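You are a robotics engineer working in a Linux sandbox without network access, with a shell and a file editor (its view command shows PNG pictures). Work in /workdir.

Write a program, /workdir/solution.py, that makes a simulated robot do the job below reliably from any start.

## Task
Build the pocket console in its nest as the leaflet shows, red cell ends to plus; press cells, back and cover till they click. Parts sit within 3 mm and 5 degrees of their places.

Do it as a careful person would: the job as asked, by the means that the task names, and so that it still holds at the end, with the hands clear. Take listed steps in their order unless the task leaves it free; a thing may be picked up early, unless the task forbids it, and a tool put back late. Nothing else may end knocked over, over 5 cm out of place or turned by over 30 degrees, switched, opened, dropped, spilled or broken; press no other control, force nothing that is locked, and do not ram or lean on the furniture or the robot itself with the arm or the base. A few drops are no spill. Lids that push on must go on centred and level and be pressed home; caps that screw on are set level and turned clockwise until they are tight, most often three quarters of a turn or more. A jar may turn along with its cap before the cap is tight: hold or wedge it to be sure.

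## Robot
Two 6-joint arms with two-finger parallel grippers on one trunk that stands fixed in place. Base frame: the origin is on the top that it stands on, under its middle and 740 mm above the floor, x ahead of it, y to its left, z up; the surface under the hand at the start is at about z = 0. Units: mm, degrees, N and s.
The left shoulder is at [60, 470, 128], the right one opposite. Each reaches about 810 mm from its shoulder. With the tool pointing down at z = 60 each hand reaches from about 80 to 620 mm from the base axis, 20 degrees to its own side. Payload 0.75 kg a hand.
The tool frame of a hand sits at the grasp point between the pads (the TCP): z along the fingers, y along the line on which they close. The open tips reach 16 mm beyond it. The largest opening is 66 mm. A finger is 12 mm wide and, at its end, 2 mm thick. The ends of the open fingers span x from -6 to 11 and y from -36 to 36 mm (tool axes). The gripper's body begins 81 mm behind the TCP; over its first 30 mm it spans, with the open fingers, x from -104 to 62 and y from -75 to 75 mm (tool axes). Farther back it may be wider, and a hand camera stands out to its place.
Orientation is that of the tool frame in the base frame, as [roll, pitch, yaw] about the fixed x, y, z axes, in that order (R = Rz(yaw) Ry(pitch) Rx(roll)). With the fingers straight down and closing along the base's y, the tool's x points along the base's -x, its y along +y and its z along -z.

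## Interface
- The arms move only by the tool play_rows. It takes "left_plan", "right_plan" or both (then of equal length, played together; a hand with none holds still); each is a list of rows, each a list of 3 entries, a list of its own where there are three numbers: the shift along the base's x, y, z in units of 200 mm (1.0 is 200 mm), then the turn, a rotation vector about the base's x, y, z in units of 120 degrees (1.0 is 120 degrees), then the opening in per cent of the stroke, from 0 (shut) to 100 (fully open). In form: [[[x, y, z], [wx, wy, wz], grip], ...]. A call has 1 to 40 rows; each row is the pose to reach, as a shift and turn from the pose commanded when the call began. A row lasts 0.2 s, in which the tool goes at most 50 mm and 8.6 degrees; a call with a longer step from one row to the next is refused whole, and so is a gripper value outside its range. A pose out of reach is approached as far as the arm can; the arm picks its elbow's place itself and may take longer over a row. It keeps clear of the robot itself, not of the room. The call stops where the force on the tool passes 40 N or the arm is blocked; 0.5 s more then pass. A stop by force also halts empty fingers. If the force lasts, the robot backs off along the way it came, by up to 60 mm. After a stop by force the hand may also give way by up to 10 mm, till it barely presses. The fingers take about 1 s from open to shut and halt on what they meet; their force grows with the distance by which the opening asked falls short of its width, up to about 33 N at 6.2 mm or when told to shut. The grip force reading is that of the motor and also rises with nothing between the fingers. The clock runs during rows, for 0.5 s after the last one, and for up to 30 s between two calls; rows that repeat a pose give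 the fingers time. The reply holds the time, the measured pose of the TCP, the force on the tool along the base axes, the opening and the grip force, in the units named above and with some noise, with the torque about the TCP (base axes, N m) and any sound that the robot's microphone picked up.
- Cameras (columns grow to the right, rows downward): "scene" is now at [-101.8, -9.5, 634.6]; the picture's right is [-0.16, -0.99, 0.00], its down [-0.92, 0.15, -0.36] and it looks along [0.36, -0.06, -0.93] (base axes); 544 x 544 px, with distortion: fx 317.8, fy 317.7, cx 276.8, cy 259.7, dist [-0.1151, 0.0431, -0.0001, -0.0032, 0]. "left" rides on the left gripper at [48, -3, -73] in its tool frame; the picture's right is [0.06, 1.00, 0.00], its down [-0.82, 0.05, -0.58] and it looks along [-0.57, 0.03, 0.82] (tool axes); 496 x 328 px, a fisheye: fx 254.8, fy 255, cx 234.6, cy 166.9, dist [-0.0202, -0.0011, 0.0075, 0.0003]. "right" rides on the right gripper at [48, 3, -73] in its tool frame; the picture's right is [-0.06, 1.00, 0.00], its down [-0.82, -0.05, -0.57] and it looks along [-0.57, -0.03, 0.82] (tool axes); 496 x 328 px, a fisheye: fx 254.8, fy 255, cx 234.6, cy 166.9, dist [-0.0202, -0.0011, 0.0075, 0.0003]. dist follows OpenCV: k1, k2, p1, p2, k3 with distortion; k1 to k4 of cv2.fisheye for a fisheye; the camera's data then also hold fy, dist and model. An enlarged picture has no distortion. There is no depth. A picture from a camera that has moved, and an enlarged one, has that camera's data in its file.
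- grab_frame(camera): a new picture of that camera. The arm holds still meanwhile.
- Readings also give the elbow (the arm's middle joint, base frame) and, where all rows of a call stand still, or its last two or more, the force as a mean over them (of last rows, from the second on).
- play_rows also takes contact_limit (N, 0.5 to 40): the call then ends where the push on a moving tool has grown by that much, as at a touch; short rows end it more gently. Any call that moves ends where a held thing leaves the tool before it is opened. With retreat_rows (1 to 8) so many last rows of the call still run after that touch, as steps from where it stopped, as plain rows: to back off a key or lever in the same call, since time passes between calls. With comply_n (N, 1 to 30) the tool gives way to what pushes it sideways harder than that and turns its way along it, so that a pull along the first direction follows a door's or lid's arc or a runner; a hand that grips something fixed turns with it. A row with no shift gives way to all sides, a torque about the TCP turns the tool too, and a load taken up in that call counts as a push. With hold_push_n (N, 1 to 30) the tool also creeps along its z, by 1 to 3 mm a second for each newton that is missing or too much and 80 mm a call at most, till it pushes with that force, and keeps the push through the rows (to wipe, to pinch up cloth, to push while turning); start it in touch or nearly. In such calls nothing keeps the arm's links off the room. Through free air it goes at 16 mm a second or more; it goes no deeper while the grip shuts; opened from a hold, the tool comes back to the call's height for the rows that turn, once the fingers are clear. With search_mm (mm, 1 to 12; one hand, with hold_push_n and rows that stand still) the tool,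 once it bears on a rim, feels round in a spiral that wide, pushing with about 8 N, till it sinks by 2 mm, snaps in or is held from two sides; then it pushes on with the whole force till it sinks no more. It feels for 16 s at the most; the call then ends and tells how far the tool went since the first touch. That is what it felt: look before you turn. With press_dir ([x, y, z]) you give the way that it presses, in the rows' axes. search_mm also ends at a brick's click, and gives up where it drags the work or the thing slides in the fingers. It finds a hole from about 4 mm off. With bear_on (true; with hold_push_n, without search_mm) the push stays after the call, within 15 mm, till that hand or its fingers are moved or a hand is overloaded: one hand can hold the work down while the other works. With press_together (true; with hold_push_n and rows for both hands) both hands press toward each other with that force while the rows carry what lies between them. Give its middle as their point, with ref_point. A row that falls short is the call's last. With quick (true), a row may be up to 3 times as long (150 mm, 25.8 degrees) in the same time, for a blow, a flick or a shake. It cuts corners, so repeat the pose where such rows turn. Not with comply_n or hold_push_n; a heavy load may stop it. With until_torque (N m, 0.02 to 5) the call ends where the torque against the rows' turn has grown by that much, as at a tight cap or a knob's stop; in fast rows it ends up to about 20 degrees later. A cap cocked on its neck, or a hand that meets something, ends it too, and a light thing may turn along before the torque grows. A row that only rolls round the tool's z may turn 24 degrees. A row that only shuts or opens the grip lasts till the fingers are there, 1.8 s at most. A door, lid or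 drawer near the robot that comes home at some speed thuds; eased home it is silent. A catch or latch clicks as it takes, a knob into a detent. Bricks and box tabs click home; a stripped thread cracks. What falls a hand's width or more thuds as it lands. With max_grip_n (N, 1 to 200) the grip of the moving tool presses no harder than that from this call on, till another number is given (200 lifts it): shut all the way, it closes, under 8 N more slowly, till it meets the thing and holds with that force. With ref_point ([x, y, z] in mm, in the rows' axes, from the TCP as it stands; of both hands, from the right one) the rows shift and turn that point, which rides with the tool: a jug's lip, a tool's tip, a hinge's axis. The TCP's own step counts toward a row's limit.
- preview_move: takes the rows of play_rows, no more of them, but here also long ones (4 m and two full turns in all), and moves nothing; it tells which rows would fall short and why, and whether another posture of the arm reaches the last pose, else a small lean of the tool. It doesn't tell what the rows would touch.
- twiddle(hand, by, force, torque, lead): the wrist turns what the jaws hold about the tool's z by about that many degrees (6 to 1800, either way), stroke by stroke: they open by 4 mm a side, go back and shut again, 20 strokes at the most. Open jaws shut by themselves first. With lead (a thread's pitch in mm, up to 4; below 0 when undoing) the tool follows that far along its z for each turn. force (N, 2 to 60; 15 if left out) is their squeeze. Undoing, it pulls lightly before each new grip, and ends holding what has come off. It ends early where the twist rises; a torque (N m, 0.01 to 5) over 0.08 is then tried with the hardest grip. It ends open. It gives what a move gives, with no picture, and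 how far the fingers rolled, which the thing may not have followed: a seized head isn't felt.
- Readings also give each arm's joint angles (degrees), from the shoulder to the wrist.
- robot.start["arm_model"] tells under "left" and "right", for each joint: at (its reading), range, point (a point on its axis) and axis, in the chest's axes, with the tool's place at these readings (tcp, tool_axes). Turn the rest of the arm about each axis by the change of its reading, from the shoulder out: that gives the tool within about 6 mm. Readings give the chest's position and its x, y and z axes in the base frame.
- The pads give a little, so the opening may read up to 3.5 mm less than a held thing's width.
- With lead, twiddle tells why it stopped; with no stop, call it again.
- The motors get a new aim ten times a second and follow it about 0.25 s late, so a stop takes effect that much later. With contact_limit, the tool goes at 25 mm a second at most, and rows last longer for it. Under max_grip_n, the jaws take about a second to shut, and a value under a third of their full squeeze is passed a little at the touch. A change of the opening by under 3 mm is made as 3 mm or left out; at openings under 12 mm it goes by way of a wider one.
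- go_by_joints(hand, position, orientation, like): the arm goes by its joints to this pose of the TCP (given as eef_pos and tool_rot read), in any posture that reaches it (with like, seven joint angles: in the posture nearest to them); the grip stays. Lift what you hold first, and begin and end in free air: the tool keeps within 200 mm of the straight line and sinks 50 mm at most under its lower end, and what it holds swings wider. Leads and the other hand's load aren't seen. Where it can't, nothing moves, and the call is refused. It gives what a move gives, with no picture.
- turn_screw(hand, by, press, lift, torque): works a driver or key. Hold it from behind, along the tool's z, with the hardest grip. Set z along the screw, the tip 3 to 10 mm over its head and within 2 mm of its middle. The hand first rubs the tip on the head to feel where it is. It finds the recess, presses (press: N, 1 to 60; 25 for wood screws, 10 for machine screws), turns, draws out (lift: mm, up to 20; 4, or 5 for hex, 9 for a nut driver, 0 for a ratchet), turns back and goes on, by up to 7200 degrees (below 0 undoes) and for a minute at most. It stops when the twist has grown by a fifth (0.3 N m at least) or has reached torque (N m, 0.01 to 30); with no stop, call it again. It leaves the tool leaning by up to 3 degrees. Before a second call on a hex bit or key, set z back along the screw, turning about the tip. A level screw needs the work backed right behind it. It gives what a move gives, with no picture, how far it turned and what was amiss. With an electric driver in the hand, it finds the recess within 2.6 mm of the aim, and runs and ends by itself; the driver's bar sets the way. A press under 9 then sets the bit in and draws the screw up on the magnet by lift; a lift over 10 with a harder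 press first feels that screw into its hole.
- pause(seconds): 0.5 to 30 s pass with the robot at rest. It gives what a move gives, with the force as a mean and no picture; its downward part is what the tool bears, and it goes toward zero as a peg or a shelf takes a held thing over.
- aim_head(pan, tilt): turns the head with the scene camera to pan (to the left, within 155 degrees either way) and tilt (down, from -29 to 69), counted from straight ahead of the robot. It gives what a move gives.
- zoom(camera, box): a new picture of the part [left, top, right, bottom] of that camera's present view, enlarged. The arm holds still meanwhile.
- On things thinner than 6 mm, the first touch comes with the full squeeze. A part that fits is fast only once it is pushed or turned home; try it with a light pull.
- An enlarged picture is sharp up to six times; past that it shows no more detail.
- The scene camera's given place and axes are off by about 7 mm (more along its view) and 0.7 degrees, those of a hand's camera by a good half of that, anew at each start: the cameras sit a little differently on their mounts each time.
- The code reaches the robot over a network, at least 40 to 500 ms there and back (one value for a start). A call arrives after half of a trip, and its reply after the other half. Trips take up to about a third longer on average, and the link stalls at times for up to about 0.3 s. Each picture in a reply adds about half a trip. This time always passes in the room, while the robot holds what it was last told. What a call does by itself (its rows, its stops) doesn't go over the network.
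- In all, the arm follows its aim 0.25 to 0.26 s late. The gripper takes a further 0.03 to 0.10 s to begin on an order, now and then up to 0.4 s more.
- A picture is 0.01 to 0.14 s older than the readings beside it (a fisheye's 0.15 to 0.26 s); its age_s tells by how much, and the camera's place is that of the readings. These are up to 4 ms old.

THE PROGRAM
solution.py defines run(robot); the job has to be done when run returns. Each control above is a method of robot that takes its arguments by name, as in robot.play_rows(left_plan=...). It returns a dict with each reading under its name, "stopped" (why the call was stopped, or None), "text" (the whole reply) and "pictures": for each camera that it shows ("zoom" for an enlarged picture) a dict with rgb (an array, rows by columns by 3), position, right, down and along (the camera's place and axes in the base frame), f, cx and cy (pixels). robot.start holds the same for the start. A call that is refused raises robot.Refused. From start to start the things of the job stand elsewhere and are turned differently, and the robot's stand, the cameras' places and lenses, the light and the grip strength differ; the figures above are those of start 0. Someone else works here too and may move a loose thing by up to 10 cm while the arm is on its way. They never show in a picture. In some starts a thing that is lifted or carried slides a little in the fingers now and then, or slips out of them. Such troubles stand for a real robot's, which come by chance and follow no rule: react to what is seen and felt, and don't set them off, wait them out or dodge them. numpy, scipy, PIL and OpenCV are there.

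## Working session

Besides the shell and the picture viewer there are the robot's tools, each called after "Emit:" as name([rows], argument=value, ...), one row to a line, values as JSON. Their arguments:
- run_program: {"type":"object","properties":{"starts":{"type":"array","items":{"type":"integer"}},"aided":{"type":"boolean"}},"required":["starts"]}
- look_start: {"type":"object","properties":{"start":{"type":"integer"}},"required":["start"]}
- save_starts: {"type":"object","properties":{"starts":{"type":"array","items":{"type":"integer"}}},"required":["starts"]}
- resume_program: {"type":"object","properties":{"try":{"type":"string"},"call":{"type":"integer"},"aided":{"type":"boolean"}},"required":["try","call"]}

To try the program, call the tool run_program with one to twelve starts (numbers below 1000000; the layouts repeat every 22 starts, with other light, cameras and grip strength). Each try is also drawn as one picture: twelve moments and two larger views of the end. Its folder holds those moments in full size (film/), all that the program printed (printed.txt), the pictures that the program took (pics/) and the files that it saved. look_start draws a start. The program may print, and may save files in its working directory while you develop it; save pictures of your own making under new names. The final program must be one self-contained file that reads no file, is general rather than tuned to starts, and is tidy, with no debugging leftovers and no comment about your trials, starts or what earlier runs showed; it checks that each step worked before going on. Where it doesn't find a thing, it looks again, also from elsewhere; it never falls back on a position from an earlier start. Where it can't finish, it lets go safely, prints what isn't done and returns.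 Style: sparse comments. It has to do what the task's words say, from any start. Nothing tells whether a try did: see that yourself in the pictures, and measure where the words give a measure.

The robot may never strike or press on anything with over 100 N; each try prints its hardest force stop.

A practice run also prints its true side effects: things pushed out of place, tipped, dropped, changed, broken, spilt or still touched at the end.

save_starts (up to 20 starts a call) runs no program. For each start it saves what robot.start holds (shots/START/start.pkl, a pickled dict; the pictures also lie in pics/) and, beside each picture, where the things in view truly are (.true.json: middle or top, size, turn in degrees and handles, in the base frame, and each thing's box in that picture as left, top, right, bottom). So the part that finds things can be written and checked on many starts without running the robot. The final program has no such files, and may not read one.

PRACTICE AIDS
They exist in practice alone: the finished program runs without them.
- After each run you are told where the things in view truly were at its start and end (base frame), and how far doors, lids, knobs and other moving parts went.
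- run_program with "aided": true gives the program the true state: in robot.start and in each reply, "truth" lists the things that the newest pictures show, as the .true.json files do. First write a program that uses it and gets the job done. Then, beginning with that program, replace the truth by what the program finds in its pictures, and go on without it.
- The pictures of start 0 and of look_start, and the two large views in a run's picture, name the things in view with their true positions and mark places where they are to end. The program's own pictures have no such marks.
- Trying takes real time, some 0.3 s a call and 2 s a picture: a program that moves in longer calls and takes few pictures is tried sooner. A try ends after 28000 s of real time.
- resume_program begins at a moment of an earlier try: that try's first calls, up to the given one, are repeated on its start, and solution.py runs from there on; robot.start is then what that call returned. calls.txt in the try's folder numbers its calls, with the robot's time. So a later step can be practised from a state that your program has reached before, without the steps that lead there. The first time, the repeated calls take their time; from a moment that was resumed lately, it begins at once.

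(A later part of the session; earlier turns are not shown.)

```bash
cd /workdir; ls -R runs/003_start0; head -c 3000 runs/003_start0/printed.txt; cat runs/003_start0/calls.txt
```

```text
runs/003_start0:
calls.txt
film
film.png
pics
printed.txt
solution.py

runs/003_start0/film:
00_0s.png
01_0s.png
02_4s.png
03_4s.png
04_4s.png
05_4s.png
06_9s.png
07_9s.png
08_9s.png
09_9s.png
10_9s.png
11_9s.png

runs/003_start0/pics:
000_left.json
000_left.png
000_right.json
000_right.png
000_scene.json
000_scene.png
002_scene.json
002_scene.png
003_zoom.json
003_zoom.png
004_zoom.json
004_zoom.png
005_zoom.json
005_zoom.png
006_zoom.json
006_zoom.png
007_zoom.json
007_zoom.png
008_zoom.json
008_zoom.png
009_zoom.json
009_zoom.png
010_zoom.json
010_zoom.png
011_zoom.json
011_zoom.png
012_zoom.json
012_zoom.png
['stopped', 'text', 'time', 'left_eef_pos', 'left_tool_rot', 'left_ft_force', 'left_ft_torque', 'left_grip_width', 'left_finger_force', 'left_joint angles', 'left_elbow', 'right_eef_pos', 'right_tool_rot', 'right_ft_force', 'right_ft_torque', 'right_grip_width', 'right_finger_force', 'right_joint angles', 'right_elbow', 'chest position', 'chest axes', 'head pan, tilt', 'truth', 'pictures', 'arm_model'] ['Refused', 'start']
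time: 3.3
left_eef_pos: [305.2, 449.1, 333.8]
left_tool_rot: [-179.2, -1.3, -180.0]
left_ft_force: [1.1, -0.9, -9.2]
left_ft_torque: [0.0, -0.4, 0.06]
left_grip_width: 66.1
left_finger_force: 0.0
left_joint angles: [4.1, -17.2, 0.0, 87.5, 1.0, 111.0, 4.4]
left_elbow: [27.9, 472.0, 431.9]
right_eef_pos: [303.6, -448.3, 329.6]
right_tool_rot: [-180.0, -0.7, -179.8]
right_ft_force: [11.5, 1.8, 8.6]
right_ft_torque: [0.07, -0.33, -0.01]
right_grip_width: 66.1
right_finger_force: 0.1
right_joint angles: [5.1, -18.1, 0.0, 89.1, 0.1, 109.7, 4.9]
right_elbow: [23.1, -472.6, 432.0]
left joints allow a turn about the tool's z of: [170.0, -170.0]
right joints allow a turn about the tool's z of: [170.0, -180.0]
chest position: [0.1, 0.0, 127.9]
chest axes: [[1.0, 0.0, 0.0], [0.0, 1.0, 0.0], [0.0, 0.0, 1.0]]
head pan, tilt: [-9.3, 68.8] dict_keys([])
taken
2.12 times; it has an f, cx and cy of its own {'position': array([-101.8,   -9.5,  634.6]), 'right': array([-0.161, -0.987,  0.   ]), 'down': array([-0.9199,  0.15  , -0.3624]), 'along': array([ 0.3576, -0.0583, -0.932 ]), 'f': 675.2, 'cx': 445.9, 'cy': 575.2, 'age_s': 0.054, 'rgb': (544, 544, 3)}
5.34 times; it has an f, cx and cy of its own {'position': array([-101.8,   -9.5,  634.6]), 'right': array([-0.161, -0.987,  0.   ]), 'down': array([-0.9199,  0.15  , -0.3624]), 'along': array([ 0.3576, -0.0583, -0.932 ]), 'f': 1697.3, 'cx': 1124.2, 'cy': 1228.1, 'age_s': 0.05, 'rgb': (544, 544, 3)}
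5.51 times; it has an f, cx and cy of its own {'position': array([-101.8,   -9.5,  634.6]), 'right': array([-0.161, -0.987,  0.   ]), 'down': array([-0.9199,  0.15  , -0.3624]), 'along': array([ 0.3576, -0.0583, -0.932 ]), 'f': 1750.6, 'cx': 1139.1, 'cy': 816.4, 'age_s': 0.023, 'rgb': (544, 544, 3)}
5.43 times; it has an f, cx and cy of its own {'position': array([-101.8,   -9.5,  634.6]), 'right': array([-0.161, -0.987,  0.   ]), 'down': array([-0.9199,  0.15  , -0.3624]), 'along': array([ 0.3576, -0.0583, -0.932 ]), 'f': 1725.1, 'cx': 678.8, 'cy': 1232.9, 'age_s': 0.029, 'rgb': (544, 544, 3)}
5.75 times; it has an f, cx and cy of its own {'position': array([-101.8,   -9.5,  634.6]), 'right': array([-0.161, -0.987,  0.   ]), 'down': array([-0.9199,  0.15  , -0.3624]), 'along': array([ 0.3576, -0.0583, -0.932 ]), 'f': 1828.2, 'cx': 695.3, 'cy': 830.9, 'age_s': 0.025, 'rgb': (544, 544, 3)}
5.49 times; it has an f, cx and cy of its own {'position': array([-101.8,   -9.5,  634.6]), 'right': array([-0.161, -0.987,  0.   ]), 'down': array([-0.9199,  0.15  , -0.3624]), 'along': array([ 0.3576, -0.0583, -0.1 3.3 s play_rows
2 3.6 s grab_frame
3 4.2 s zoom
4 4.7 s zoom
5 5.2 s zoom
6 5.8 s zoom
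7 6.3 s zoom
8 6.8 s zoom
9 7.4 s zoom
10 7.9 s zoom
11 8.4 s zoom
12 8.9 s zoom
```

View /workdir/runs/003_start0/film.png

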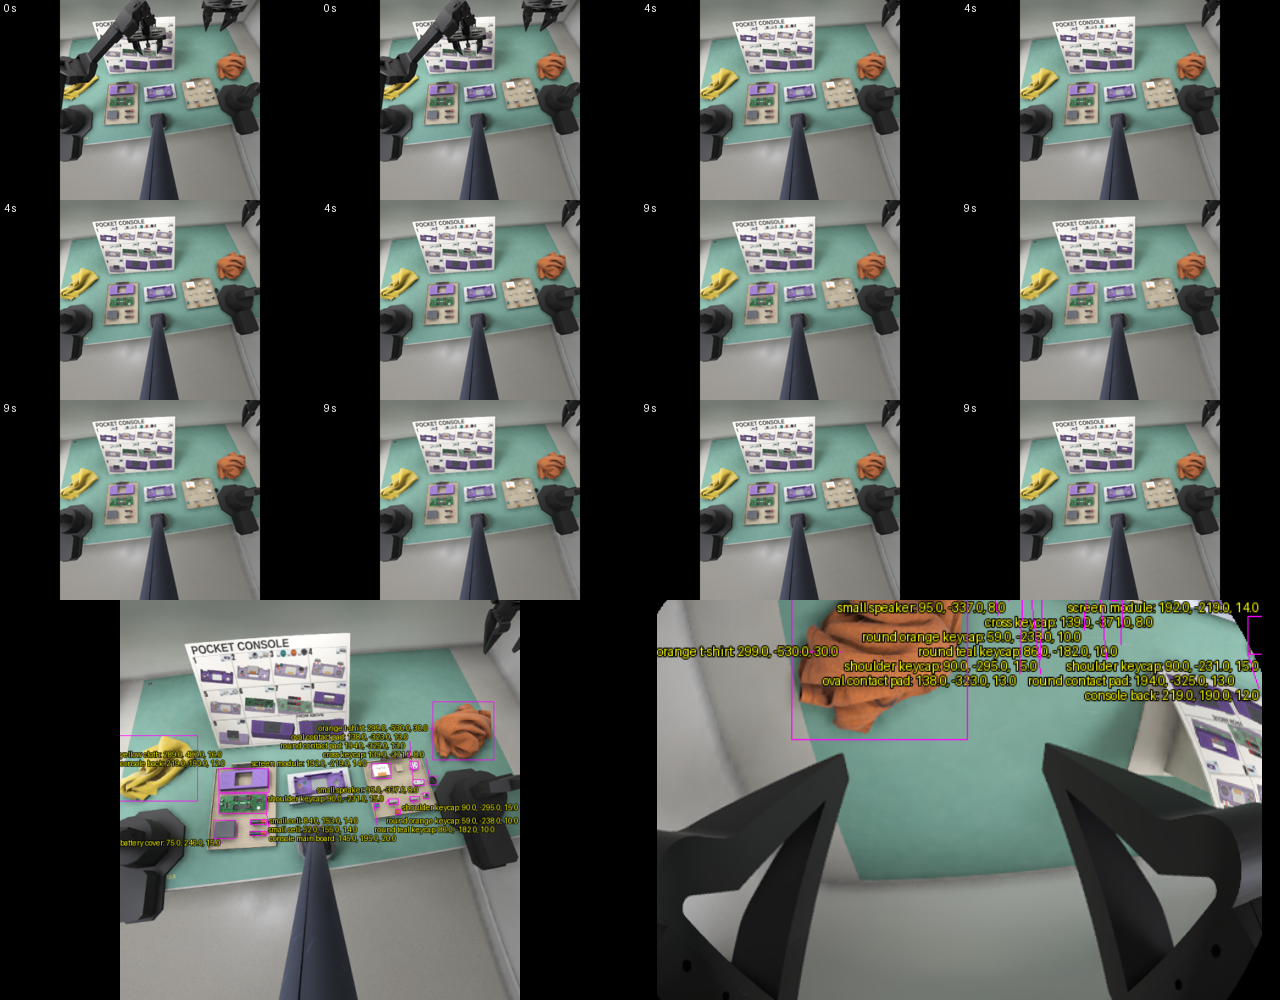

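```bash
cd /workdir; mkdir -p v; cat > mont.py <<'EOF'
import sys
from PIL import Image, ImageDraw
def mont(files,out,cols=3,scale=1.0,label=True):
    ims=[Image.open(f).convert('RGB') for f in files]
    w=max(i.width for i in ims); h=max(i.height for i in ims)
    w=int(w*scale); h=int(h*scale)
    rows=(len(ims)+cols-1)//cols
    M=Image.new('RGB',(w*cols,h*rows))
    for k,i in enumerate(ims):
        i=i.resize((int(i.width*scale),int(i.height*scale)),Image.LANCZOS)
        if label: ImageDraw.Draw(i).text((2,2),'/'.join(files[k].replace('/pics','').split('/')[-2:]),fill=(255,255,0))
        M.paste(i,((k%cols)*w,(k//cols)*h))
    M.save(out)
if __name__=='__main__':
    mont(sys.argv[4:],sys.argv[1],int(sys.argv[2]),float(sys.argv[3]))
EOF
p=runs/003_start0/pics; python3 mont.py v/a.png 3 1.0 $p/004_zoom.png $p/006_zoom.png $p/008_zoom.png $p/005_zoom.png $p/007_zoom.png $p/009_zoom.png;  python3 mont.py v/b.png 3 1.0 $p/010_zoom.png $p/011_zoom.png $p/012_zoom.png
```

```text
(no output)
```

View /workdir/v/a.png

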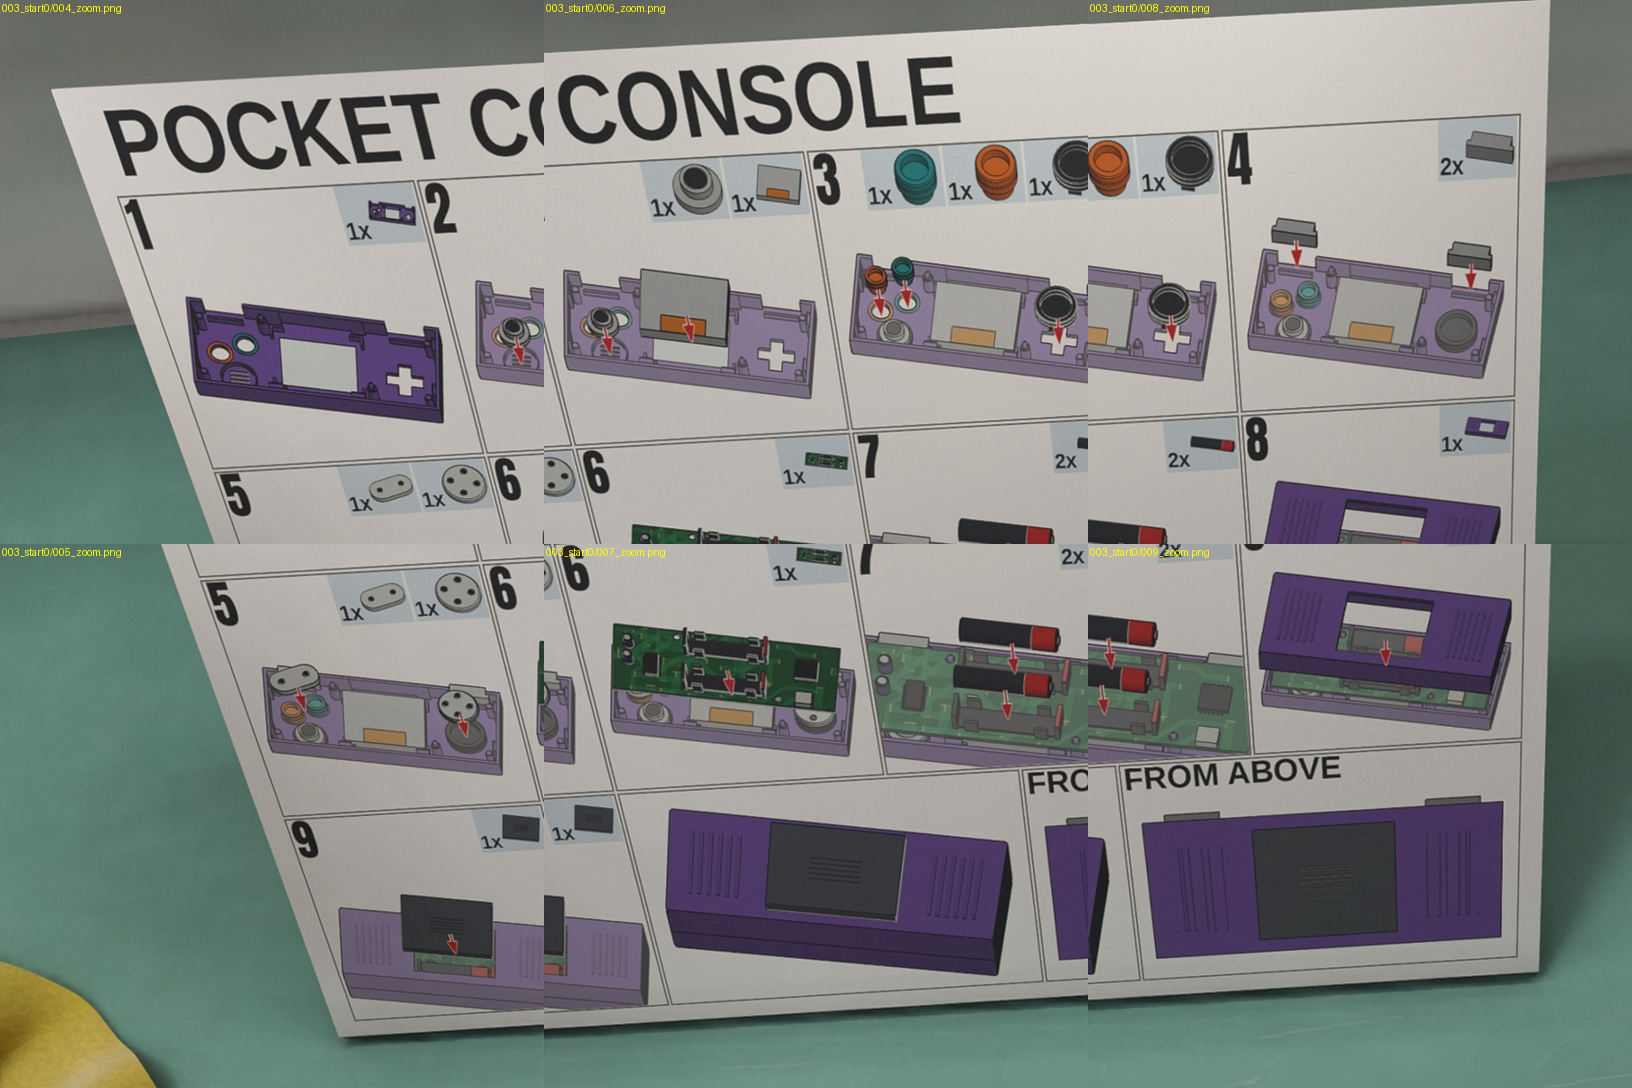

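View /workdir/v/b.png

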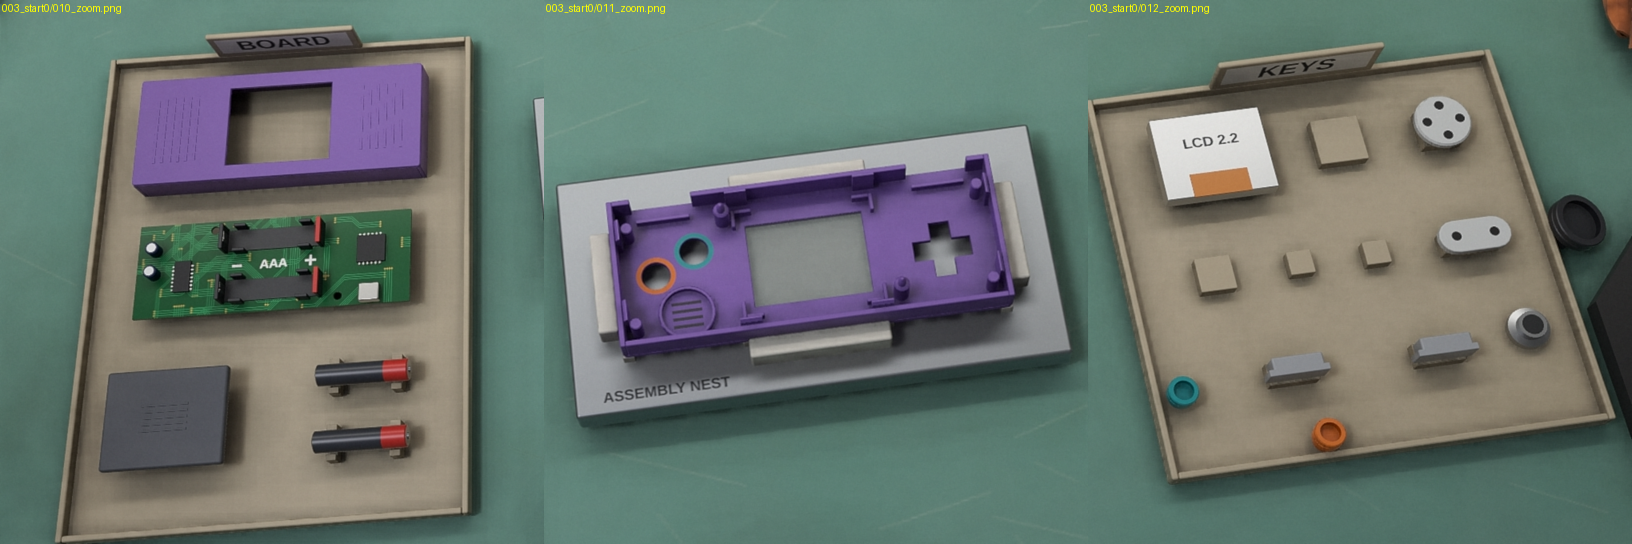

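```bash
cd /workdir; cat > solution.py <<'EOF'
import numpy as np, cv2
def proj(p,X):
    R=np.array([p['right'],p['down'],p['along']]); c=(np.asarray(X,float)-p['position'])@R.T
    x=c[...,0]/c[...,2]; y=c[...,1]/c[...,2]; k=p['dist']; r2=x*x+y*y; g=1+k[0]*r2+k[1]*r2*r2
    return np.stack([p['f']*(x*g+2*k[2]*x*y+k[3]*(r2+2*x*x))+p['cx'],p['fy']*(y*g+k[2]*(r2+2*y*y)+2*k[3]*x*y)+p['cy']],-1)
def run(robot):
    s=robot.start
    l=np.array(s['left_eef_pos']); r=np.array(s['right_eef_pos'])
    dl=np.array([300,450,330])-l; dr=np.array([300,-450,330])-r
    n=12
    out=robot.play_rows(left_plan=[[list(dl*(i+1)/n/200),[0,0,0],100] for i in range(n)],right_plan=[[list(dr*(i+1)/n/200),[0,0,0],100] for i in range(n)])
    o=robot.grab_frame(camera='scene'); p=o['pictures']['scene']
    T={t['name']:t for t in o['truth']} if isinstance(o['truth'],list) else {t['name']:t for t in o['truth']['things']}
    def z(c,h):
        P=proj(p,[[c[0]+a*h,c[1]+b*h,c[2]] for a in(-1,1) for b in (-1,1)])
        robot.zoom(camera='scene',box=[int(v) for v in [*P.min(0),*P.max(0)]])
    z(T['console main board']['centre'],125)
    z([170,-20,29],105)
    z(np.array(T['screen module']['centre'])+[-60,-45,0],125)
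    robot.zoom(camera='scene',box=[60,10,420,240])
EOF
```

```text
(no output)
```

Emit:
run_program(starts=[1,2,3,4,5,6,7,8,9,10], aided=true)

```text
start 1: the program ran to its end; ended at 4 s after 6 calls; force stops 0; side effects: none; picture: runs/004_start1/film.png
truly, at the start (base frame, mm): screen module middle [192.0, -219.0, 14.0], turned -90.0 degrees; small speaker middle [62.0, -183.0, 11.0], turned 61.0 degrees; cross keycap middle [91.0, -335.0, 10.0], turned 82.0 degrees; round orange keycap middle [136.0, -161.0, 6.0], turned -33.0 degrees; round teal keycap middle [43.0, -210.0, 6.0], turned 55.0 degrees; shoulder keycap middle [90.0, -231.0, 15.0], turned -90.0 degrees; shoulder keycap middle [90.0, -295.0, 15.0], turned -90.0 degrees; round contact pad middle [194.0, -325.0, 13.0], turned -90.0 degrees; oval contact pad middle [138.0, -323.0, 13.0], turned -90.0 degrees; console main board middle [136.0, 226.0, 20.0], turned -93.0 degrees; small cell middle [76.0, 183.0, 14.0], turned -93.0 degrees; small cell middle [44.0, 185.0, 14.0], turned -93.0 degrees; console back middle [210.0, 222.0, 12.0], turned -93.0 degrees; battery cover middle [65.0, 276.0, 15.0], turned -93.0 degrees; pocket console leaflet middle [419.0, 84.0, 133.0], turned -91.0 degrees; console face middle [170.0, -30.0, 29.0], turned -90.0 degrees
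truly, at the end (base frame, mm): screen module middle [192.0, -219.0, 14.0], turned -90.0 degrees; small speaker middle [62.0, -183.0, 11.0], turned 61.0 degrees; cross keycap middle [91.0, -335.0, 10.0], turned 82.0 degrees; round orange keycap middle [136.0, -161.0, 6.0], turned -33.0 degrees; round teal keycap middle [43.0, -210.0, 6.0], turned 55.0 degrees; shoulder keycap middle [90.0, -231.0, 15.0], turned -90.0 degrees; shoulder keycap middle [90.0, -295.0, 15.0], turned -90.0 degrees; round contact pad middle [194.0, -325.0, 13.0], turned -90.0 degrees; oval contact pad middle [138.0, -323.0, 13.0], turned -90.0 degrees; console main board middle [136.0, 226.0, 20.0], turned -93.0 degrees; small cell middle [76.0, 183.0, 14.0], turned -93.0 degrees; small cell middle [44.0, 185.0, 14.0], turned -93.0 degrees; console back middle [210.0, 222.0, 12.0], turned -93.0 degrees; battery cover middle [65.0, 276.0, 15.0], turned -93.0 degrees; orange t-shirt middle [298.0, -530.0, 30.0], its own corners (two of the hem, then the upper outer ends) [[221.0, -510.0, 2.0], [288.0, -559.0, 5.0], [286.0, -616.0, 1.0], [243.0, -441.0, 1.0]], the middle of its top edge [396.0, -555.0, 9.0], 18% lying open; yellow cloth middle [290.0, 486.0, 16.0], its own corners [[265.0, 555.0, 1.0], [214.0, 472.0, 1.0], [344.0, 367.0, 1.0], [384.0, 545.0, 1.0]], 34% lying open

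start 2: the program ran to its end; ended at 3 s after 6 calls; force stops 0; side effects: none; picture: runs/004_start2/film.png
truly, at the start (base frame, mm): screen module middle [192.0, -219.0, 14.0], turned -90.0 degrees; small speaker middle [44.0, -255.0, 9.0], turned -2.0 degrees; cross keycap middle [139.0, -193.0, 13.0], turned -163.0 degrees; round orange keycap middle [59.0, -189.0, 10.0], turned 93.0 degrees; round teal keycap middle [103.0, -349.0, 10.0], turned 98.0 degrees; shoulder keycap middle [90.0, -231.0, 15.0], turned -90.0 degrees; shoulder keycap middle [90.0, -295.0, 15.0], turned -90.0 degrees; round contact pad middle [194.0, -325.0, 13.0], turned -90.0 degrees; oval contact pad middle [138.0, -323.0, 13.0], turned -90.0 degrees; console main board middle [160.0, 186.0, 20.0], turned -92.0 degrees; small cell middle [100.0, 142.0, 14.0], turned -92.0 degrees; small cell middle [68.0, 143.0, 14.0], turned -92.0 degrees; console back middle [234.0, 183.0, 12.0], turned -92.0 degrees; battery cover middle [88.0, 234.0, 15.0], turned -92.0 degrees; pocket console leaflet middle [430.0, -2.0, 133.0], turned -82.0 degrees; console face middle [170.0, -30.0, 29.0], turned -90.0 degrees
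truly, at the end (base frame, mm): screen module middle [192.0, -219.0, 14.0], turned -90.0 degrees; small speaker middle [44.0, -255.0, 9.0], turned -2.0 degrees; cross keycap middle [139.0, -193.0, 13.0], turned -163.0 degrees; round orange keycap middle [59.0, -189.0, 10.0], turned 93.0 degrees; round teal keycap middle [103.0, -349.0, 10.0], turned 98.0 degrees; shoulder keycap middle [90.0, -231.0, 15.0], turned -90.0 degrees; shoulder keycap middle [90.0, -295.0, 15.0], turned -90.0 degrees; round contact pad middle [194.0, -325.0, 13.0], turned -90.0 degrees; oval contact pad middle [138.0, -323.0, 13.0], turned -90.0 degrees; console main board middle [160.0, 186.0, 20.0], turned -92.0 degrees; small cell middle [100.0, 142.0, 14.0], turned -92.0 degrees; small cell middle [68.0, 143.0, 14.0], turned -92.0 degrees; console back middle [234.0, 183.0, 12.0], turned -92.0 degrees; battery cover middle [88.0, 234.0, 15.0], turned -92.0 degrees; orange t-shirt middle [298.0, -530.0, 30.0], its own corners (two of the hem, then the upper outer ends) [[221.0, -510.0, 2.0], [288.0, -559.0, 5.0], [286.0, -616.0, 1.0], [243.0, -441.0, 1.0]], the middle of its top edge [396.0, -555.0, 9.0], 18% lying open; yellow cloth middle [290.0, 486.0, 16.0], its own corners [[265.0, 555.0, 1.0], [214.0, 472.0, 1.0], [344.0, 367.0, 1.0], [384.0, 545.0, 1.0]], 34% lying open

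start 3: the program ran to its end; ended at 4 s after 6 calls; force stops 0; side effects: none; picture: runs/004_start3/film.png
truly, at the start (base frame, mm): screen module middle [195.0, -216.0, 14.0], turned -89.0 degrees; small speaker middle [110.0, -347.0, 8.0], turned 47.0 degrees; cross keycap middle [199.0, -276.0, 16.0], turned -89.0 degrees; round orange keycap middle [84.0, -186.0, 10.0], turned 4.0 degrees; round teal keycap middle [190.0, -160.0, 6.0], turned -10.0 degrees; shoulder keycap middle [93.0, -231.0, 15.0], turned -89.0 degrees; shoulder keycap middle [95.0, -295.0, 15.0], turned -89.0 degrees; round contact pad middle [200.0, -322.0, 13.0], turned -89.0 degrees; oval contact pad middle [144.0, -322.0, 13.0], turned -89.0 degrees; console main board middle [158.0, 196.0, 20.0], turned -83.0 degrees; small cell middle [107.0, 143.0, 14.0], turned -83.0 degrees; small cell middle [75.0, 139.0, 14.0], turned -83.0 degrees; console back middle [232.0, 206.0, 12.0], turned -83.0 degrees; battery cover middle [79.0, 232.0, 15.0], turned -83.0 degrees; yellow cloth middle [290.0, 486.0, 16.0], its own corners [[265.0, 555.0, 1.0], [214.0, 472.0, 1.0], [344.0, 367.0, 1.0], [384.0, 545.0, 1.0]], 34% lying open; key tray middle [144.0, -263.0, 15.0], turned -89.0 degrees
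truly, at the end (base frame, mm): screen module middle [195.0, -216.0, 14.0], turned -89.0 degrees; small speaker middle [110.0, -347.0, 8.0], turned 47.0 degrees; cross keycap middle [199.0, -276.0, 16.0], turned -89.0 degrees; round orange keycap middle [84.0, -186.0, 10.0], turned 4.0 degrees; round teal keycap middle [190.0, -160.0, 6.0], turned -10.0 degrees; shoulder keycap middle [93.0, -231.0, 15.0], turned -89.0 degrees; shoulder keycap middle [95.0, -295.0, 15.0], turned -89.0 degrees; round contact pad middle [200.0, -322.0, 13.0], turned -89.0 degrees; oval contact pad middle [144.0, -322.0, 13.0], turned -89.0 degrees; console main board middle [158.0, 196.0, 20.0], turned -83.0 degrees; small cell middle [107.0, 143.0, 14.0], turned -83.0 degrees; small cell middle [75.0, 139.0, 14.0], turned -83.0 degrees; console back middle [232.0, 206.0, 12.0], turned -83.0 degrees; battery cover middle [79.0, 232.0, 15.0], turned -83.0 degrees; orange t-shirt middle [298.0, -530.0, 30.0], its own corners (two of the hem, then the upper outer ends) [[221.0, -510.0, 2.0], [288.0, -559.0, 5.0], [286.0, -616.0, 1.0], [243.0, -441.0, 1.0]], the middle of its top edge [396.0, -555.0, 9.0], 18% lying open; yellow cloth middle [290.0, 486.0, 16.0], its own corners [[265.0, 555.0, 1.0], [214.0, 472.0, 1.0], [344.0, 367.0, 1.0], [384.0, 545.0, 1.0]], 34% lying open

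start 4: the program ran to its end; ended at 5 s after 6 calls; force stops 0; side effects: none; picture: runs/004_start4/film.png
truly, at the start (base frame, mm): screen module middle [192.0, -219.0, 14.0], turned -90.0 degrees; small speaker middle [58.0, -172.0, 14.0], turned 23.0 degrees; cross keycap middle [98.0, -162.0, 10.0], turned -178.0 degrees; round orange keycap middle [239.0, -180.0, 6.0], turned 92.0 degrees; round teal keycap middle [195.0, -297.0, 10.0], turned 91.0 degrees; shoulder keycap middle [90.0, -231.0, 15.0], turned -90.0 degrees; shoulder keycap middle [90.0, -295.0, 15.0], turned -90.0 degrees; round contact pad middle [194.0, -325.0, 13.0], turned -90.0 degrees; oval contact pad middle [138.0, -323.0, 13.0], turned -90.0 degrees; console main board middle [140.0, 185.0, 20.0], turned -93.0 degrees; small cell middle [80.0, 143.0, 14.0], turned -93.0 degrees; small cell middle [48.0, 145.0, 14.0], turned -93.0 degrees; console back middle [214.0, 181.0, 12.0], turned -93.0 degrees; battery cover middle [69.0, 236.0, 15.0], turned -93.0 degrees; pocket console leaflet middle [430.0, 20.0, 133.0], turned -87.0 degrees; console face middle [170.0, -30.0, 29.0], turned -90.0 degrees
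truly, at the end (base frame, mm): screen module middle [192.0, -219.0, 14.0], turned -90.0 degrees; small speaker middle [58.0, -172.0, 14.0], turned 23.0 degrees; cross keycap middle [98.0, -162.0, 10.0], turned -178.0 degrees; round orange keycap middle [239.0, -180.0, 6.0], turned 92.0 degrees; round teal keycap middle [195.0, -297.0, 10.0], turned 91.0 degrees; shoulder keycap middle [90.0, -231.0, 15.0], turned -90.0 degrees; shoulder keycap middle [90.0, -295.0, 15.0], turned -90.0 degrees; round contact pad middle [194.0, -325.0, 13.0], turned -90.0 degrees; oval contact pad middle [138.0, -323.0, 13.0], turned -90.0 degrees; console main board middle [140.0, 185.0, 20.0], turned -93.0 degrees; small cell middle [80.0, 143.0, 14.0], turned -93.0 degrees; small cell middle [48.0, 145.0, 14.0], turned -93.0 degrees; console back middle [214.0, 181.0, 12.0], turned -93.0 degrees; battery cover middle [69.0, 236.0, 15.0], turned -93.0 degrees; orange t-shirt middle [299.0, -530.0, 30.0], its own corners (two of the hem, then the upper outer ends) [[221.0, -509.0, 2.0], [288.0, -559.0, 5.0], [286.0, -615.0, 1.0], [243.0, -441.0, 1.0]], the middle of its top edge [396.0, -555.0, 9.0], 18% lying open; yellow cloth middle [289.0, 487.0, 16.0], its own corners [[265.0, 555.0, 1.0], [214.0, 472.0, 1.0], [344.0, 367.0, 1.0], [384.0, 545.0, 1.0]], 34% lying open

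start 5: the program ran to its end; ended at 3 s after 6 calls; force stops 0; side effects: none; picture: runs/004_start5/film.png
truly, at the start (base frame, mm): screen module middle [188.0, -221.0, 14.0], turned -90.0 degrees; small speaker middle [170.0, -167.0, 9.0], turned -175.0 degrees; cross keycap middle [191.0, -281.0, 16.0], turned -90.0 degrees; round orange keycap middle [223.0, -163.0, 6.0], turned 91.0 degrees; round teal keycap middle [70.0, -345.0, 10.0], turned -14.0 degrees; shoulder keycap middle [86.0, -233.0, 15.0], turned -90.0 degrees; shoulder keycap middle [86.0, -297.0, 15.0], turned -90.0 degrees; round contact pad middle [191.0, -327.0, 13.0], turned -90.0 degrees; oval contact pad middle [135.0, -325.0, 13.0], turned -90.0 degrees; console main board middle [157.0, 199.0, 20.0], turned -90.0 degrees; small cell middle [99.0, 152.0, 14.0], turned -90.0 degrees; small cell middle [67.0, 152.0, 14.0], turned -90.0 degrees; console back middle [231.0, 199.0, 12.0], turned -90.0 degrees; battery cover middle [83.0, 244.0, 15.0], turned -90.0 degrees; pocket console leaflet middle [430.0, -27.0, 133.0], turned -87.0 degrees; console face middle [170.0, -30.0, 29.0], turned -90.0 degrees
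truly, at the end (base frame, mm): screen module middle [188.0, -221.0, 14.0], turned -90.0 degrees; small speaker middle [170.0, -167.0, 9.0], turned -175.0 degrees; cross keycap middle [191.0, -281.0, 16.0], turned -90.0 degrees; round orange keycap middle [223.0, -163.0, 6.0], turned 91.0 degrees; round teal keycap middle [70.0, -345.0, 10.0], turned -14.0 degrees; shoulder keycap middle [86.0, -233.0, 15.0], turned -90.0 degrees; shoulder keycap middle [86.0, -297.0, 15.0], turned -90.0 degrees; round contact pad middle [191.0, -327.0, 13.0], turned -90.0 degrees; oval contact pad middle [135.0, -325.0, 13.0], turned -90.0 degrees; console main board middle [157.0, 199.0, 20.0], turned -90.0 degrees; small cell middle [99.0, 152.0, 14.0], turned -90.0 degrees; small cell middle [67.0, 152.0, 14.0], turned -90.0 degrees; console back middle [231.0, 199.0, 12.0], turned -90.0 degrees; battery cover middle [83.0, 244.0, 15.0], turned -90.0 degrees; orange t-shirt middle [298.0, -530.0, 30.0], its own corners (two of the hem, then the upper outer ends) [[221.0, -510.0, 2.0], [288.0, -559.0, 5.0], [286.0, -616.0, 1.0], [243.0, -441.0, 1.0]], the middle of its top edge [396.0, -555.0, 9.0], 18% lying open; yellow cloth middle [290.0, 486.0, 16.0], its own corners [[265.0, 555.0, 1.0], [214.0, 472.0, 1.0], [344.0, 367.0, 1.0], [384.0, 545.0, 1.0]], 34% lying open

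start 6: the program ran to its end; ended at 5 s after 6 calls; force stops 0; side effects: none; picture: runs/004_start6/film.png
truly, at the start (base frame, mm): screen module middle [192.0, -219.0, 14.0], turned -90.0 degrees; small speaker middle [61.0, -190.0, 11.0], turned -177.0 degrees; cross keycap middle [194.0, -279.0, 16.0], turned -90.0 degrees; round orange keycap middle [121.0, -217.0, 10.0], turned 68.0 degrees; round teal keycap middle [69.0, -335.0, 10.0], turned 149.0 degrees; shoulder keycap middle [90.0, -231.0, 15.0], turned -90.0 degrees; shoulder keycap middle [90.0, -295.0, 15.0], turned -90.0 degrees; round contact pad middle [194.0, -325.0, 13.0], turned -90.0 degrees; oval contact pad middle [138.0, -323.0, 13.0], turned -90.0 degrees; console main board middle [147.0, 196.0, 20.0], turned -81.0 degrees; small cell middle [97.0, 142.0, 14.0], turned -81.0 degrees; small cell middle [66.0, 137.0, 14.0], turned -81.0 degrees; console back middle [220.0, 208.0, 12.0], turned -81.0 degrees; battery cover middle [67.0, 230.0, 15.0], turned -81.0 degrees; pocket console leaflet middle [433.0, -83.0, 133.0], turned -81.0 degrees; console face middle [170.0, -30.0, 29.0], turned -90.0 degrees
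truly, at the end (base frame, mm): screen module middle [192.0, -219.0, 14.0], turned -90.0 degrees; small speaker middle [61.0, -190.0, 11.0], turned -177.0 degrees; cross keycap middle [194.0, -279.0, 16.0], turned -90.0 degrees; round orange keycap middle [121.0, -217.0, 10.0], turned 68.0 degrees; round teal keycap middle [69.0, -335.0, 10.0], turned 149.0 degrees; shoulder keycap middle [90.0, -231.0, 15.0], turned -90.0 degrees; shoulder keycap middle [90.0, -295.0, 15.0], turned -90.0 degrees; round contact pad middle [194.0, -325.0, 13.0], turned -90.0 degrees; oval contact pad middle [138.0, -323.0, 13.0], turned -90.0 degrees; console main board middle [147.0, 196.0, 20.0], turned -81.0 degrees; small cell middle [97.0, 142.0, 14.0], turned -81.0 degrees; small cell middle [66.0, 137.0, 14.0], turned -81.0 degrees; console back middle [220.0, 208.0, 12.0], turned -81.0 degrees; battery cover middle [67.0, 230.0, 15.0], turned -81.0 degrees; orange t-shirt middle [298.0, -530.0, 30.0], its own corners (two of the hem, then the upper outer ends) [[221.0, -510.0, 2.0], [288.0, -559.0, 5.0], [286.0, -616.0, 1.0], [243.0, -441.0, 1.0]], the middle of its top edge [396.0, -555.0, 9.0], 18% lying open; yellow cloth middle [290.0, 486.0, 16.0], its own corners [[265.0, 555.0, 1.0], [214.0, 472.0, 1.0], [344.0, 367.0, 1.0], [384.0, 545.0, 1.0]], 34% lying open

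start 7: the program ran to its end; ended at 4 s after 6 calls; force stops 0; side effects: none; picture: runs/004_start7/film.png
truly, at the start (base frame, mm): screen module middle [192.0, -219.0, 14.0], turned -90.0 degrees; small speaker middle [111.0, -178.0, 12.0], turned 36.0 degrees; cross keycap middle [57.0, -213.0, 14.0], turned 53.0 degrees; round orange keycap middle [239.0, -187.0, 6.0], turned -69.0 degrees; round teal keycap middle [65.0, -290.0, 10.0], turned -79.0 degrees; shoulder keycap middle [90.0, -231.0, 15.0], turned -90.0 degrees; shoulder keycap middle [90.0, -295.0, 15.0], turned -90.0 degrees; round contact pad middle [194.0, -325.0, 13.0], turned -90.0 degrees; oval contact pad middle [138.0, -323.0, 13.0], turned -90.0 degrees; console main board middle [151.0, 212.0, 20.0], turned -107.0 degrees; small cell middle [82.0, 185.0, 14.0], turned -107.0 degrees; small cell middle [52.0, 195.0, 14.0], turned -107.0 degrees; console back middle [227.0, 172.0, 12.0], turned 78.0 degrees; battery cover middle [94.0, 278.0, 15.0], turned -107.0 degrees; pocket console leaflet middle [426.0, -77.0, 133.0], turned -92.0 degrees; console face middle [170.0, -30.0, 29.0], turned -90.0 degrees
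truly, at the end (base frame, mm): screen module middle [192.0, -219.0, 14.0], turned -90.0 degrees; small speaker middle [111.0, -178.0, 12.0], turned 36.0 degrees; cross keycap middle [57.0, -213.0, 14.0], turned 53.0 degrees; round orange keycap middle [239.0, -187.0, 6.0], turned -69.0 degrees; round teal keycap middle [65.0, -290.0, 10.0], turned -79.0 degrees; shoulder keycap middle [90.0, -231.0, 15.0], turned -90.0 degrees; shoulder keycap middle [90.0, -295.0, 15.0], turned -90.0 degrees; round contact pad middle [194.0, -325.0, 13.0], turned -90.0 degrees; oval contact pad middle [138.0, -323.0, 13.0], turned -90.0 degrees; console main board middle [151.0, 212.0, 20.0], turned -107.0 degrees; small cell middle [82.0, 185.0, 14.0], turned -107.0 degrees; small cell middle [52.0, 195.0, 14.0], turned -107.0 degrees; console back middle [227.0, 172.0, 12.0], turned 78.0 degrees; battery cover middle [94.0, 278.0, 15.0], turned -107.0 degrees; orange t-shirt middle [299.0, -530.0, 30.0], its own corners (two of the hem, then the upper outer ends) [[221.0, -509.0, 2.0], [288.0, -559.0, 5.0], [286.0, -615.0, 1.0], [243.0, -441.0, 1.0]], the middle of its top edge [396.0, -555.0, 9.0], 18% lying open; yellow cloth middle [289.0, 487.0, 16.0], its own corners [[265.0, 555.0, 1.0], [214.0, 472.0, 1.0], [344.0, 367.0, 1.0], [384.0, 545.0, 1.0]], 34% lying open

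start 8: the program ran to its end; ended at 6 s after 6 calls; force stops 0; side effects: none; picture: runs/004_start8/film.png
truly, at the start (base frame, mm): screen module middle [190.0, -220.0, 14.0], turned -91.0 degrees; small speaker middle [125.0, -177.0, 12.0], turned -76.0 degrees; cross keycap middle [121.0, -273.0, 10.0], turned -162.0 degrees; round orange keycap middle [87.0, -180.0, 10.0], turned 112.0 degrees; round teal keycap middle [61.0, -305.0, 10.0], turned -154.0 degrees; shoulder keycap middle [88.0, -230.0, 15.0], turned -91.0 degrees; shoulder keycap middle [87.0, -294.0, 15.0], turned -91.0 degrees; round contact pad middle [191.0, -326.0, 13.0], turned -91.0 degrees; oval contact pad middle [135.0, -323.0, 13.0], turned -91.0 degrees; console main board middle [137.0, 198.0, 20.0], turned -85.0 degrees; small cell middle [83.0, 147.0, 14.0], turned -85.0 degrees; small cell middle [51.0, 143.0, 14.0], turned -85.0 degrees; console back middle [210.0, 205.0, 12.0], turned -85.0 degrees; battery cover middle [59.0, 237.0, 15.0], turned -85.0 degrees; pocket console leaflet middle [417.0, -77.0, 133.0], turned -81.0 degrees; console face middle [170.0, -30.0, 29.0], turned -90.0 degrees
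truly, at the end (base frame, mm): screen module middle [190.0, -220.0, 14.0], turned -91.0 degrees; small speaker middle [125.0, -177.0, 12.0], turned -76.0 degrees; cross keycap middle [121.0, -273.0, 10.0], turned -162.0 degrees; round orange keycap middle [87.0, -180.0, 10.0], turned 112.0 degrees; round teal keycap middle [61.0, -305.0, 10.0], turned -154.0 degrees; shoulder keycap middle [88.0, -230.0, 15.0], turned -91.0 degrees; shoulder keycap middle [87.0, -294.0, 15.0], turned -91.0 degrees; round contact pad middle [191.0, -326.0, 13.0], turned -91.0 degrees; oval contact pad middle [135.0, -323.0, 13.0], turned -91.0 degrees; console main board middle [137.0, 198.0, 20.0], turned -85.0 degrees; small cell middle [83.0, 147.0, 14.0], turned -85.0 degrees; small cell middle [51.0, 143.0, 14.0], turned -85.0 degrees; console back middle [210.0, 205.0, 12.0], turned -85.0 degrees; battery cover middle [59.0, 237.0, 15.0], turned -85.0 degrees; orange t-shirt middle [299.0, -530.0, 30.0], its own corners (two of the hem, then the upper outer ends) [[221.0, -509.0, 2.0], [288.0, -559.0, 5.0], [286.0, -615.0, 1.0], [243.0, -441.0, 1.0]], the middle of its top edge [396.0, -555.0, 9.0], 18% lying open; yellow cloth middle [289.0, 487.0, 16.0], its own corners [[265.0, 555.0, 1.0], [214.0, 472.0, 1.0], [344.0, 367.0, 1.0], [384.0, 545.0, 1.0]], 34% lying open

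start 9: the program ran to its end; ended at 3 s after 6 calls; force stops 0; side effects: none; picture: runs/004_start9/film.png
truly, at the start (base frame, mm): screen module middle [192.0, -219.0, 14.0], turned -90.0 degrees; small speaker middle [132.0, -366.0, 9.0], turned -117.0 degrees; cross keycap middle [194.0, -279.0, 16.0], turned -90.0 degrees; round orange keycap middle [52.0, -204.0, 16.0], turned 30.0 degrees; round teal keycap middle [123.0, -224.0, 10.0], turned 88.0 degrees; shoulder keycap middle [90.0, -231.0, 15.0], turned -90.0 degrees; shoulder keycap middle [90.0, -295.0, 15.0], turned -90.0 degrees; round contact pad middle [194.0, -325.0, 13.0], turned -90.0 degrees; oval contact pad middle [138.0, -323.0, 13.0], turned -90.0 degrees; console main board middle [132.0, 227.0, 20.0], turned -91.0 degrees; small cell middle [73.0, 182.0, 14.0], turned -91.0 degrees; small cell middle [41.0, 182.0, 14.0], turned -91.0 degrees; console back middle [206.0, 226.0, 12.0], turned -91.0 degrees; battery cover middle [58.0, 274.0, 15.0], turned -91.0 degrees; yellow cloth middle [290.0, 486.0, 16.0], its own corners [[265.0, 555.0, 1.0], [214.0, 472.0, 1.0], [344.0, 367.0, 1.0], [384.0, 545.0, 1.0]], 34% lying open; pocket console leaflet middle [430.0, -29.0, 133.0], turned -97.0 degrees
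truly, at the end (base frame, mm): screen module middle [192.0, -219.0, 14.0], turned -90.0 degrees; small speaker middle [132.0, -366.0, 9.0], turned -117.0 degrees; cross keycap middle [194.0, -279.0, 16.0], turned -90.0 degrees; round orange keycap middle [52.0, -204.0, 16.0], turned 30.0 degrees; round teal keycap middle [123.0, -224.0, 10.0], turned 88.0 degrees; shoulder keycap middle [90.0, -231.0, 15.0], turned -90.0 degrees; shoulder keycap middle [90.0, -295.0, 15.0], turned -90.0 degrees; round contact pad middle [194.0, -325.0, 13.0], turned -90.0 degrees; oval contact pad middle [138.0, -323.0, 13.0], turned -90.0 degrees; console main board middle [132.0, 227.0, 20.0], turned -91.0 degrees; small cell middle [73.0, 182.0, 14.0], turned -91.0 degrees; small cell middle [41.0, 182.0, 14.0], turned -91.0 degrees; console back middle [206.0, 226.0, 12.0], turned -91.0 degrees; battery cover middle [58.0, 274.0, 15.0], turned -91.0 degrees; orange t-shirt middle [298.0, -530.0, 30.0], its own corners (two of the hem, then the upper outer ends) [[221.0, -510.0, 2.0], [288.0, -559.0, 5.0], [286.0, -616.0, 1.0], [243.0, -441.0, 1.0]], the middle of its top edge [396.0, -555.0, 9.0], 18% lying open; yellow cloth middle [290.0, 486.0, 16.0], its own corners [[265.0, 555.0, 1.0], [214.0, 472.0, 1.0], [344.0, 367.0, 1.0], [384.0, 545.0, 1.0]], 34% lying open

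start 10: the program ran to its end; ended at 4 s after 6 calls; force stops 0; side effects: none; picture: runs/004_start10/film.png
truly, at the start (base frame, mm): screen module middle [192.0, -219.0, 14.0], turned -90.0 degrees; small speaker middle [187.0, -275.0, 14.0], turned 29.0 degrees; cross keycap middle [141.0, -163.0, 11.0], turned 146.0 degrees; round orange keycap middle [74.0, -335.0, 10.0], turned 165.0 degrees; round teal keycap middle [72.0, -197.0, 10.0], turned 69.0 degrees; shoulder keycap middle [90.0, -231.0, 15.0], turned -90.0 degrees; shoulder keycap middle [90.0, -295.0, 15.0], turned -90.0 degrees; round contact pad middle [194.0, -325.0, 13.0], turned -90.0 degrees; oval contact pad middle [138.0, -323.0, 13.0], turned -90.0 degrees; console main board middle [138.0, 216.0, 20.0], turned -68.0 degrees; small cell middle [101.0, 152.0, 14.0], turned -68.0 degrees; small cell middle [72.0, 140.0, 14.0], turned -68.0 degrees; console back middle [207.0, 243.0, 12.0], turned -68.0 degrees; battery cover middle [52.0, 231.0, 15.0], turned -68.0 degrees; yellow cloth middle [290.0, 486.0, 16.0], its own corners [[265.0, 555.0, 1.0], [214.0, 472.0, 1.0], [344.0, 367.0, 1.0], [384.0, 545.0, 1.0]], 34% lying open; teal handheld middle [220.0, 660.0, 9.0], turned 0.0 degrees
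truly, at the end (base frame, mm): screen module middle [192.0, -219.0, 14.0], turned -90.0 degrees; small speaker middle [187.0, -275.0, 14.0], turned 29.0 degrees; cross keycap middle [141.0, -163.0, 11.0], turned 146.0 degrees; round orange keycap middle [74.0, -335.0, 10.0], turned 165.0 degrees; round teal keycap middle [72.0, -197.0, 10.0], turned 69.0 degrees; shoulder keycap middle [90.0, -231.0, 15.0], turned -90.0 degrees; shoulder keycap middle [90.0, -295.0, 15.0], turned -90.0 degrees; round contact pad middle [194.0, -325.0, 13.0], turned -90.0 degrees; oval contact pad middle [138.0, -323.0, 13.0], turned -90.0 degrees; console main board middle [138.0, 216.0, 20.0], turned -68.0 degrees; small cell middle [101.0, 152.0, 14.0], turned -68.0 degrees; small cell middle [72.0, 140.0, 14.0], turned -68.0 degrees; console back middle [207.0, 243.0, 12.0], turned -68.0 degrees; battery cover middle [52.0, 231.0, 15.0], turned -68.0 degrees; orange t-shirt middle [298.0, -530.0, 30.0], its own corners (two of the hem, then the upper outer ends) [[221.0, -510.0, 2.0], [288.0, -559.0, 5.0], [286.0, -616.0, 1.0], [243.0, -441.0, 1.0]], the middle of its top edge [396.0, -555.0, 9.0], 18% lying open; yellow cloth middle [290.0, 486.0, 16.0], its own corners [[265.0, 555.0, 1.0], [214.0, 472.0, 1.0], [344.0, 367.0, 1.0], [384.0, 545.0, 1.0]], 34% lying open
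```

```bash
ls /workdir/runs
```

```text
002_start1
003_start0
004_start1
004_start10
004_start2
004_start3
004_start4
004_start5
004_start6
004_start7
004_start8
004_start9
```

```bash
cd /workdir; python3 mont.py v/a.png 4 0.85 $(for i in 1 2 3 4 5 7 8 9; do echo runs/004_start$i/pics/005_zoom.png; done);  python3 mont.py v/b.png 5 0.6 $(for i in 1 2 3 7 10; do echo runs/004_start$i/pics/003_zoom.png; done) $(for i in 1 2 3 7 10; do echo runs/004_start$i/pics/004_zoom.png; done) $(for i in 1 2 3 7 10; do echo runs/004_start$i/pics/006_zoom.png; done)
```

```text
(no output)
```

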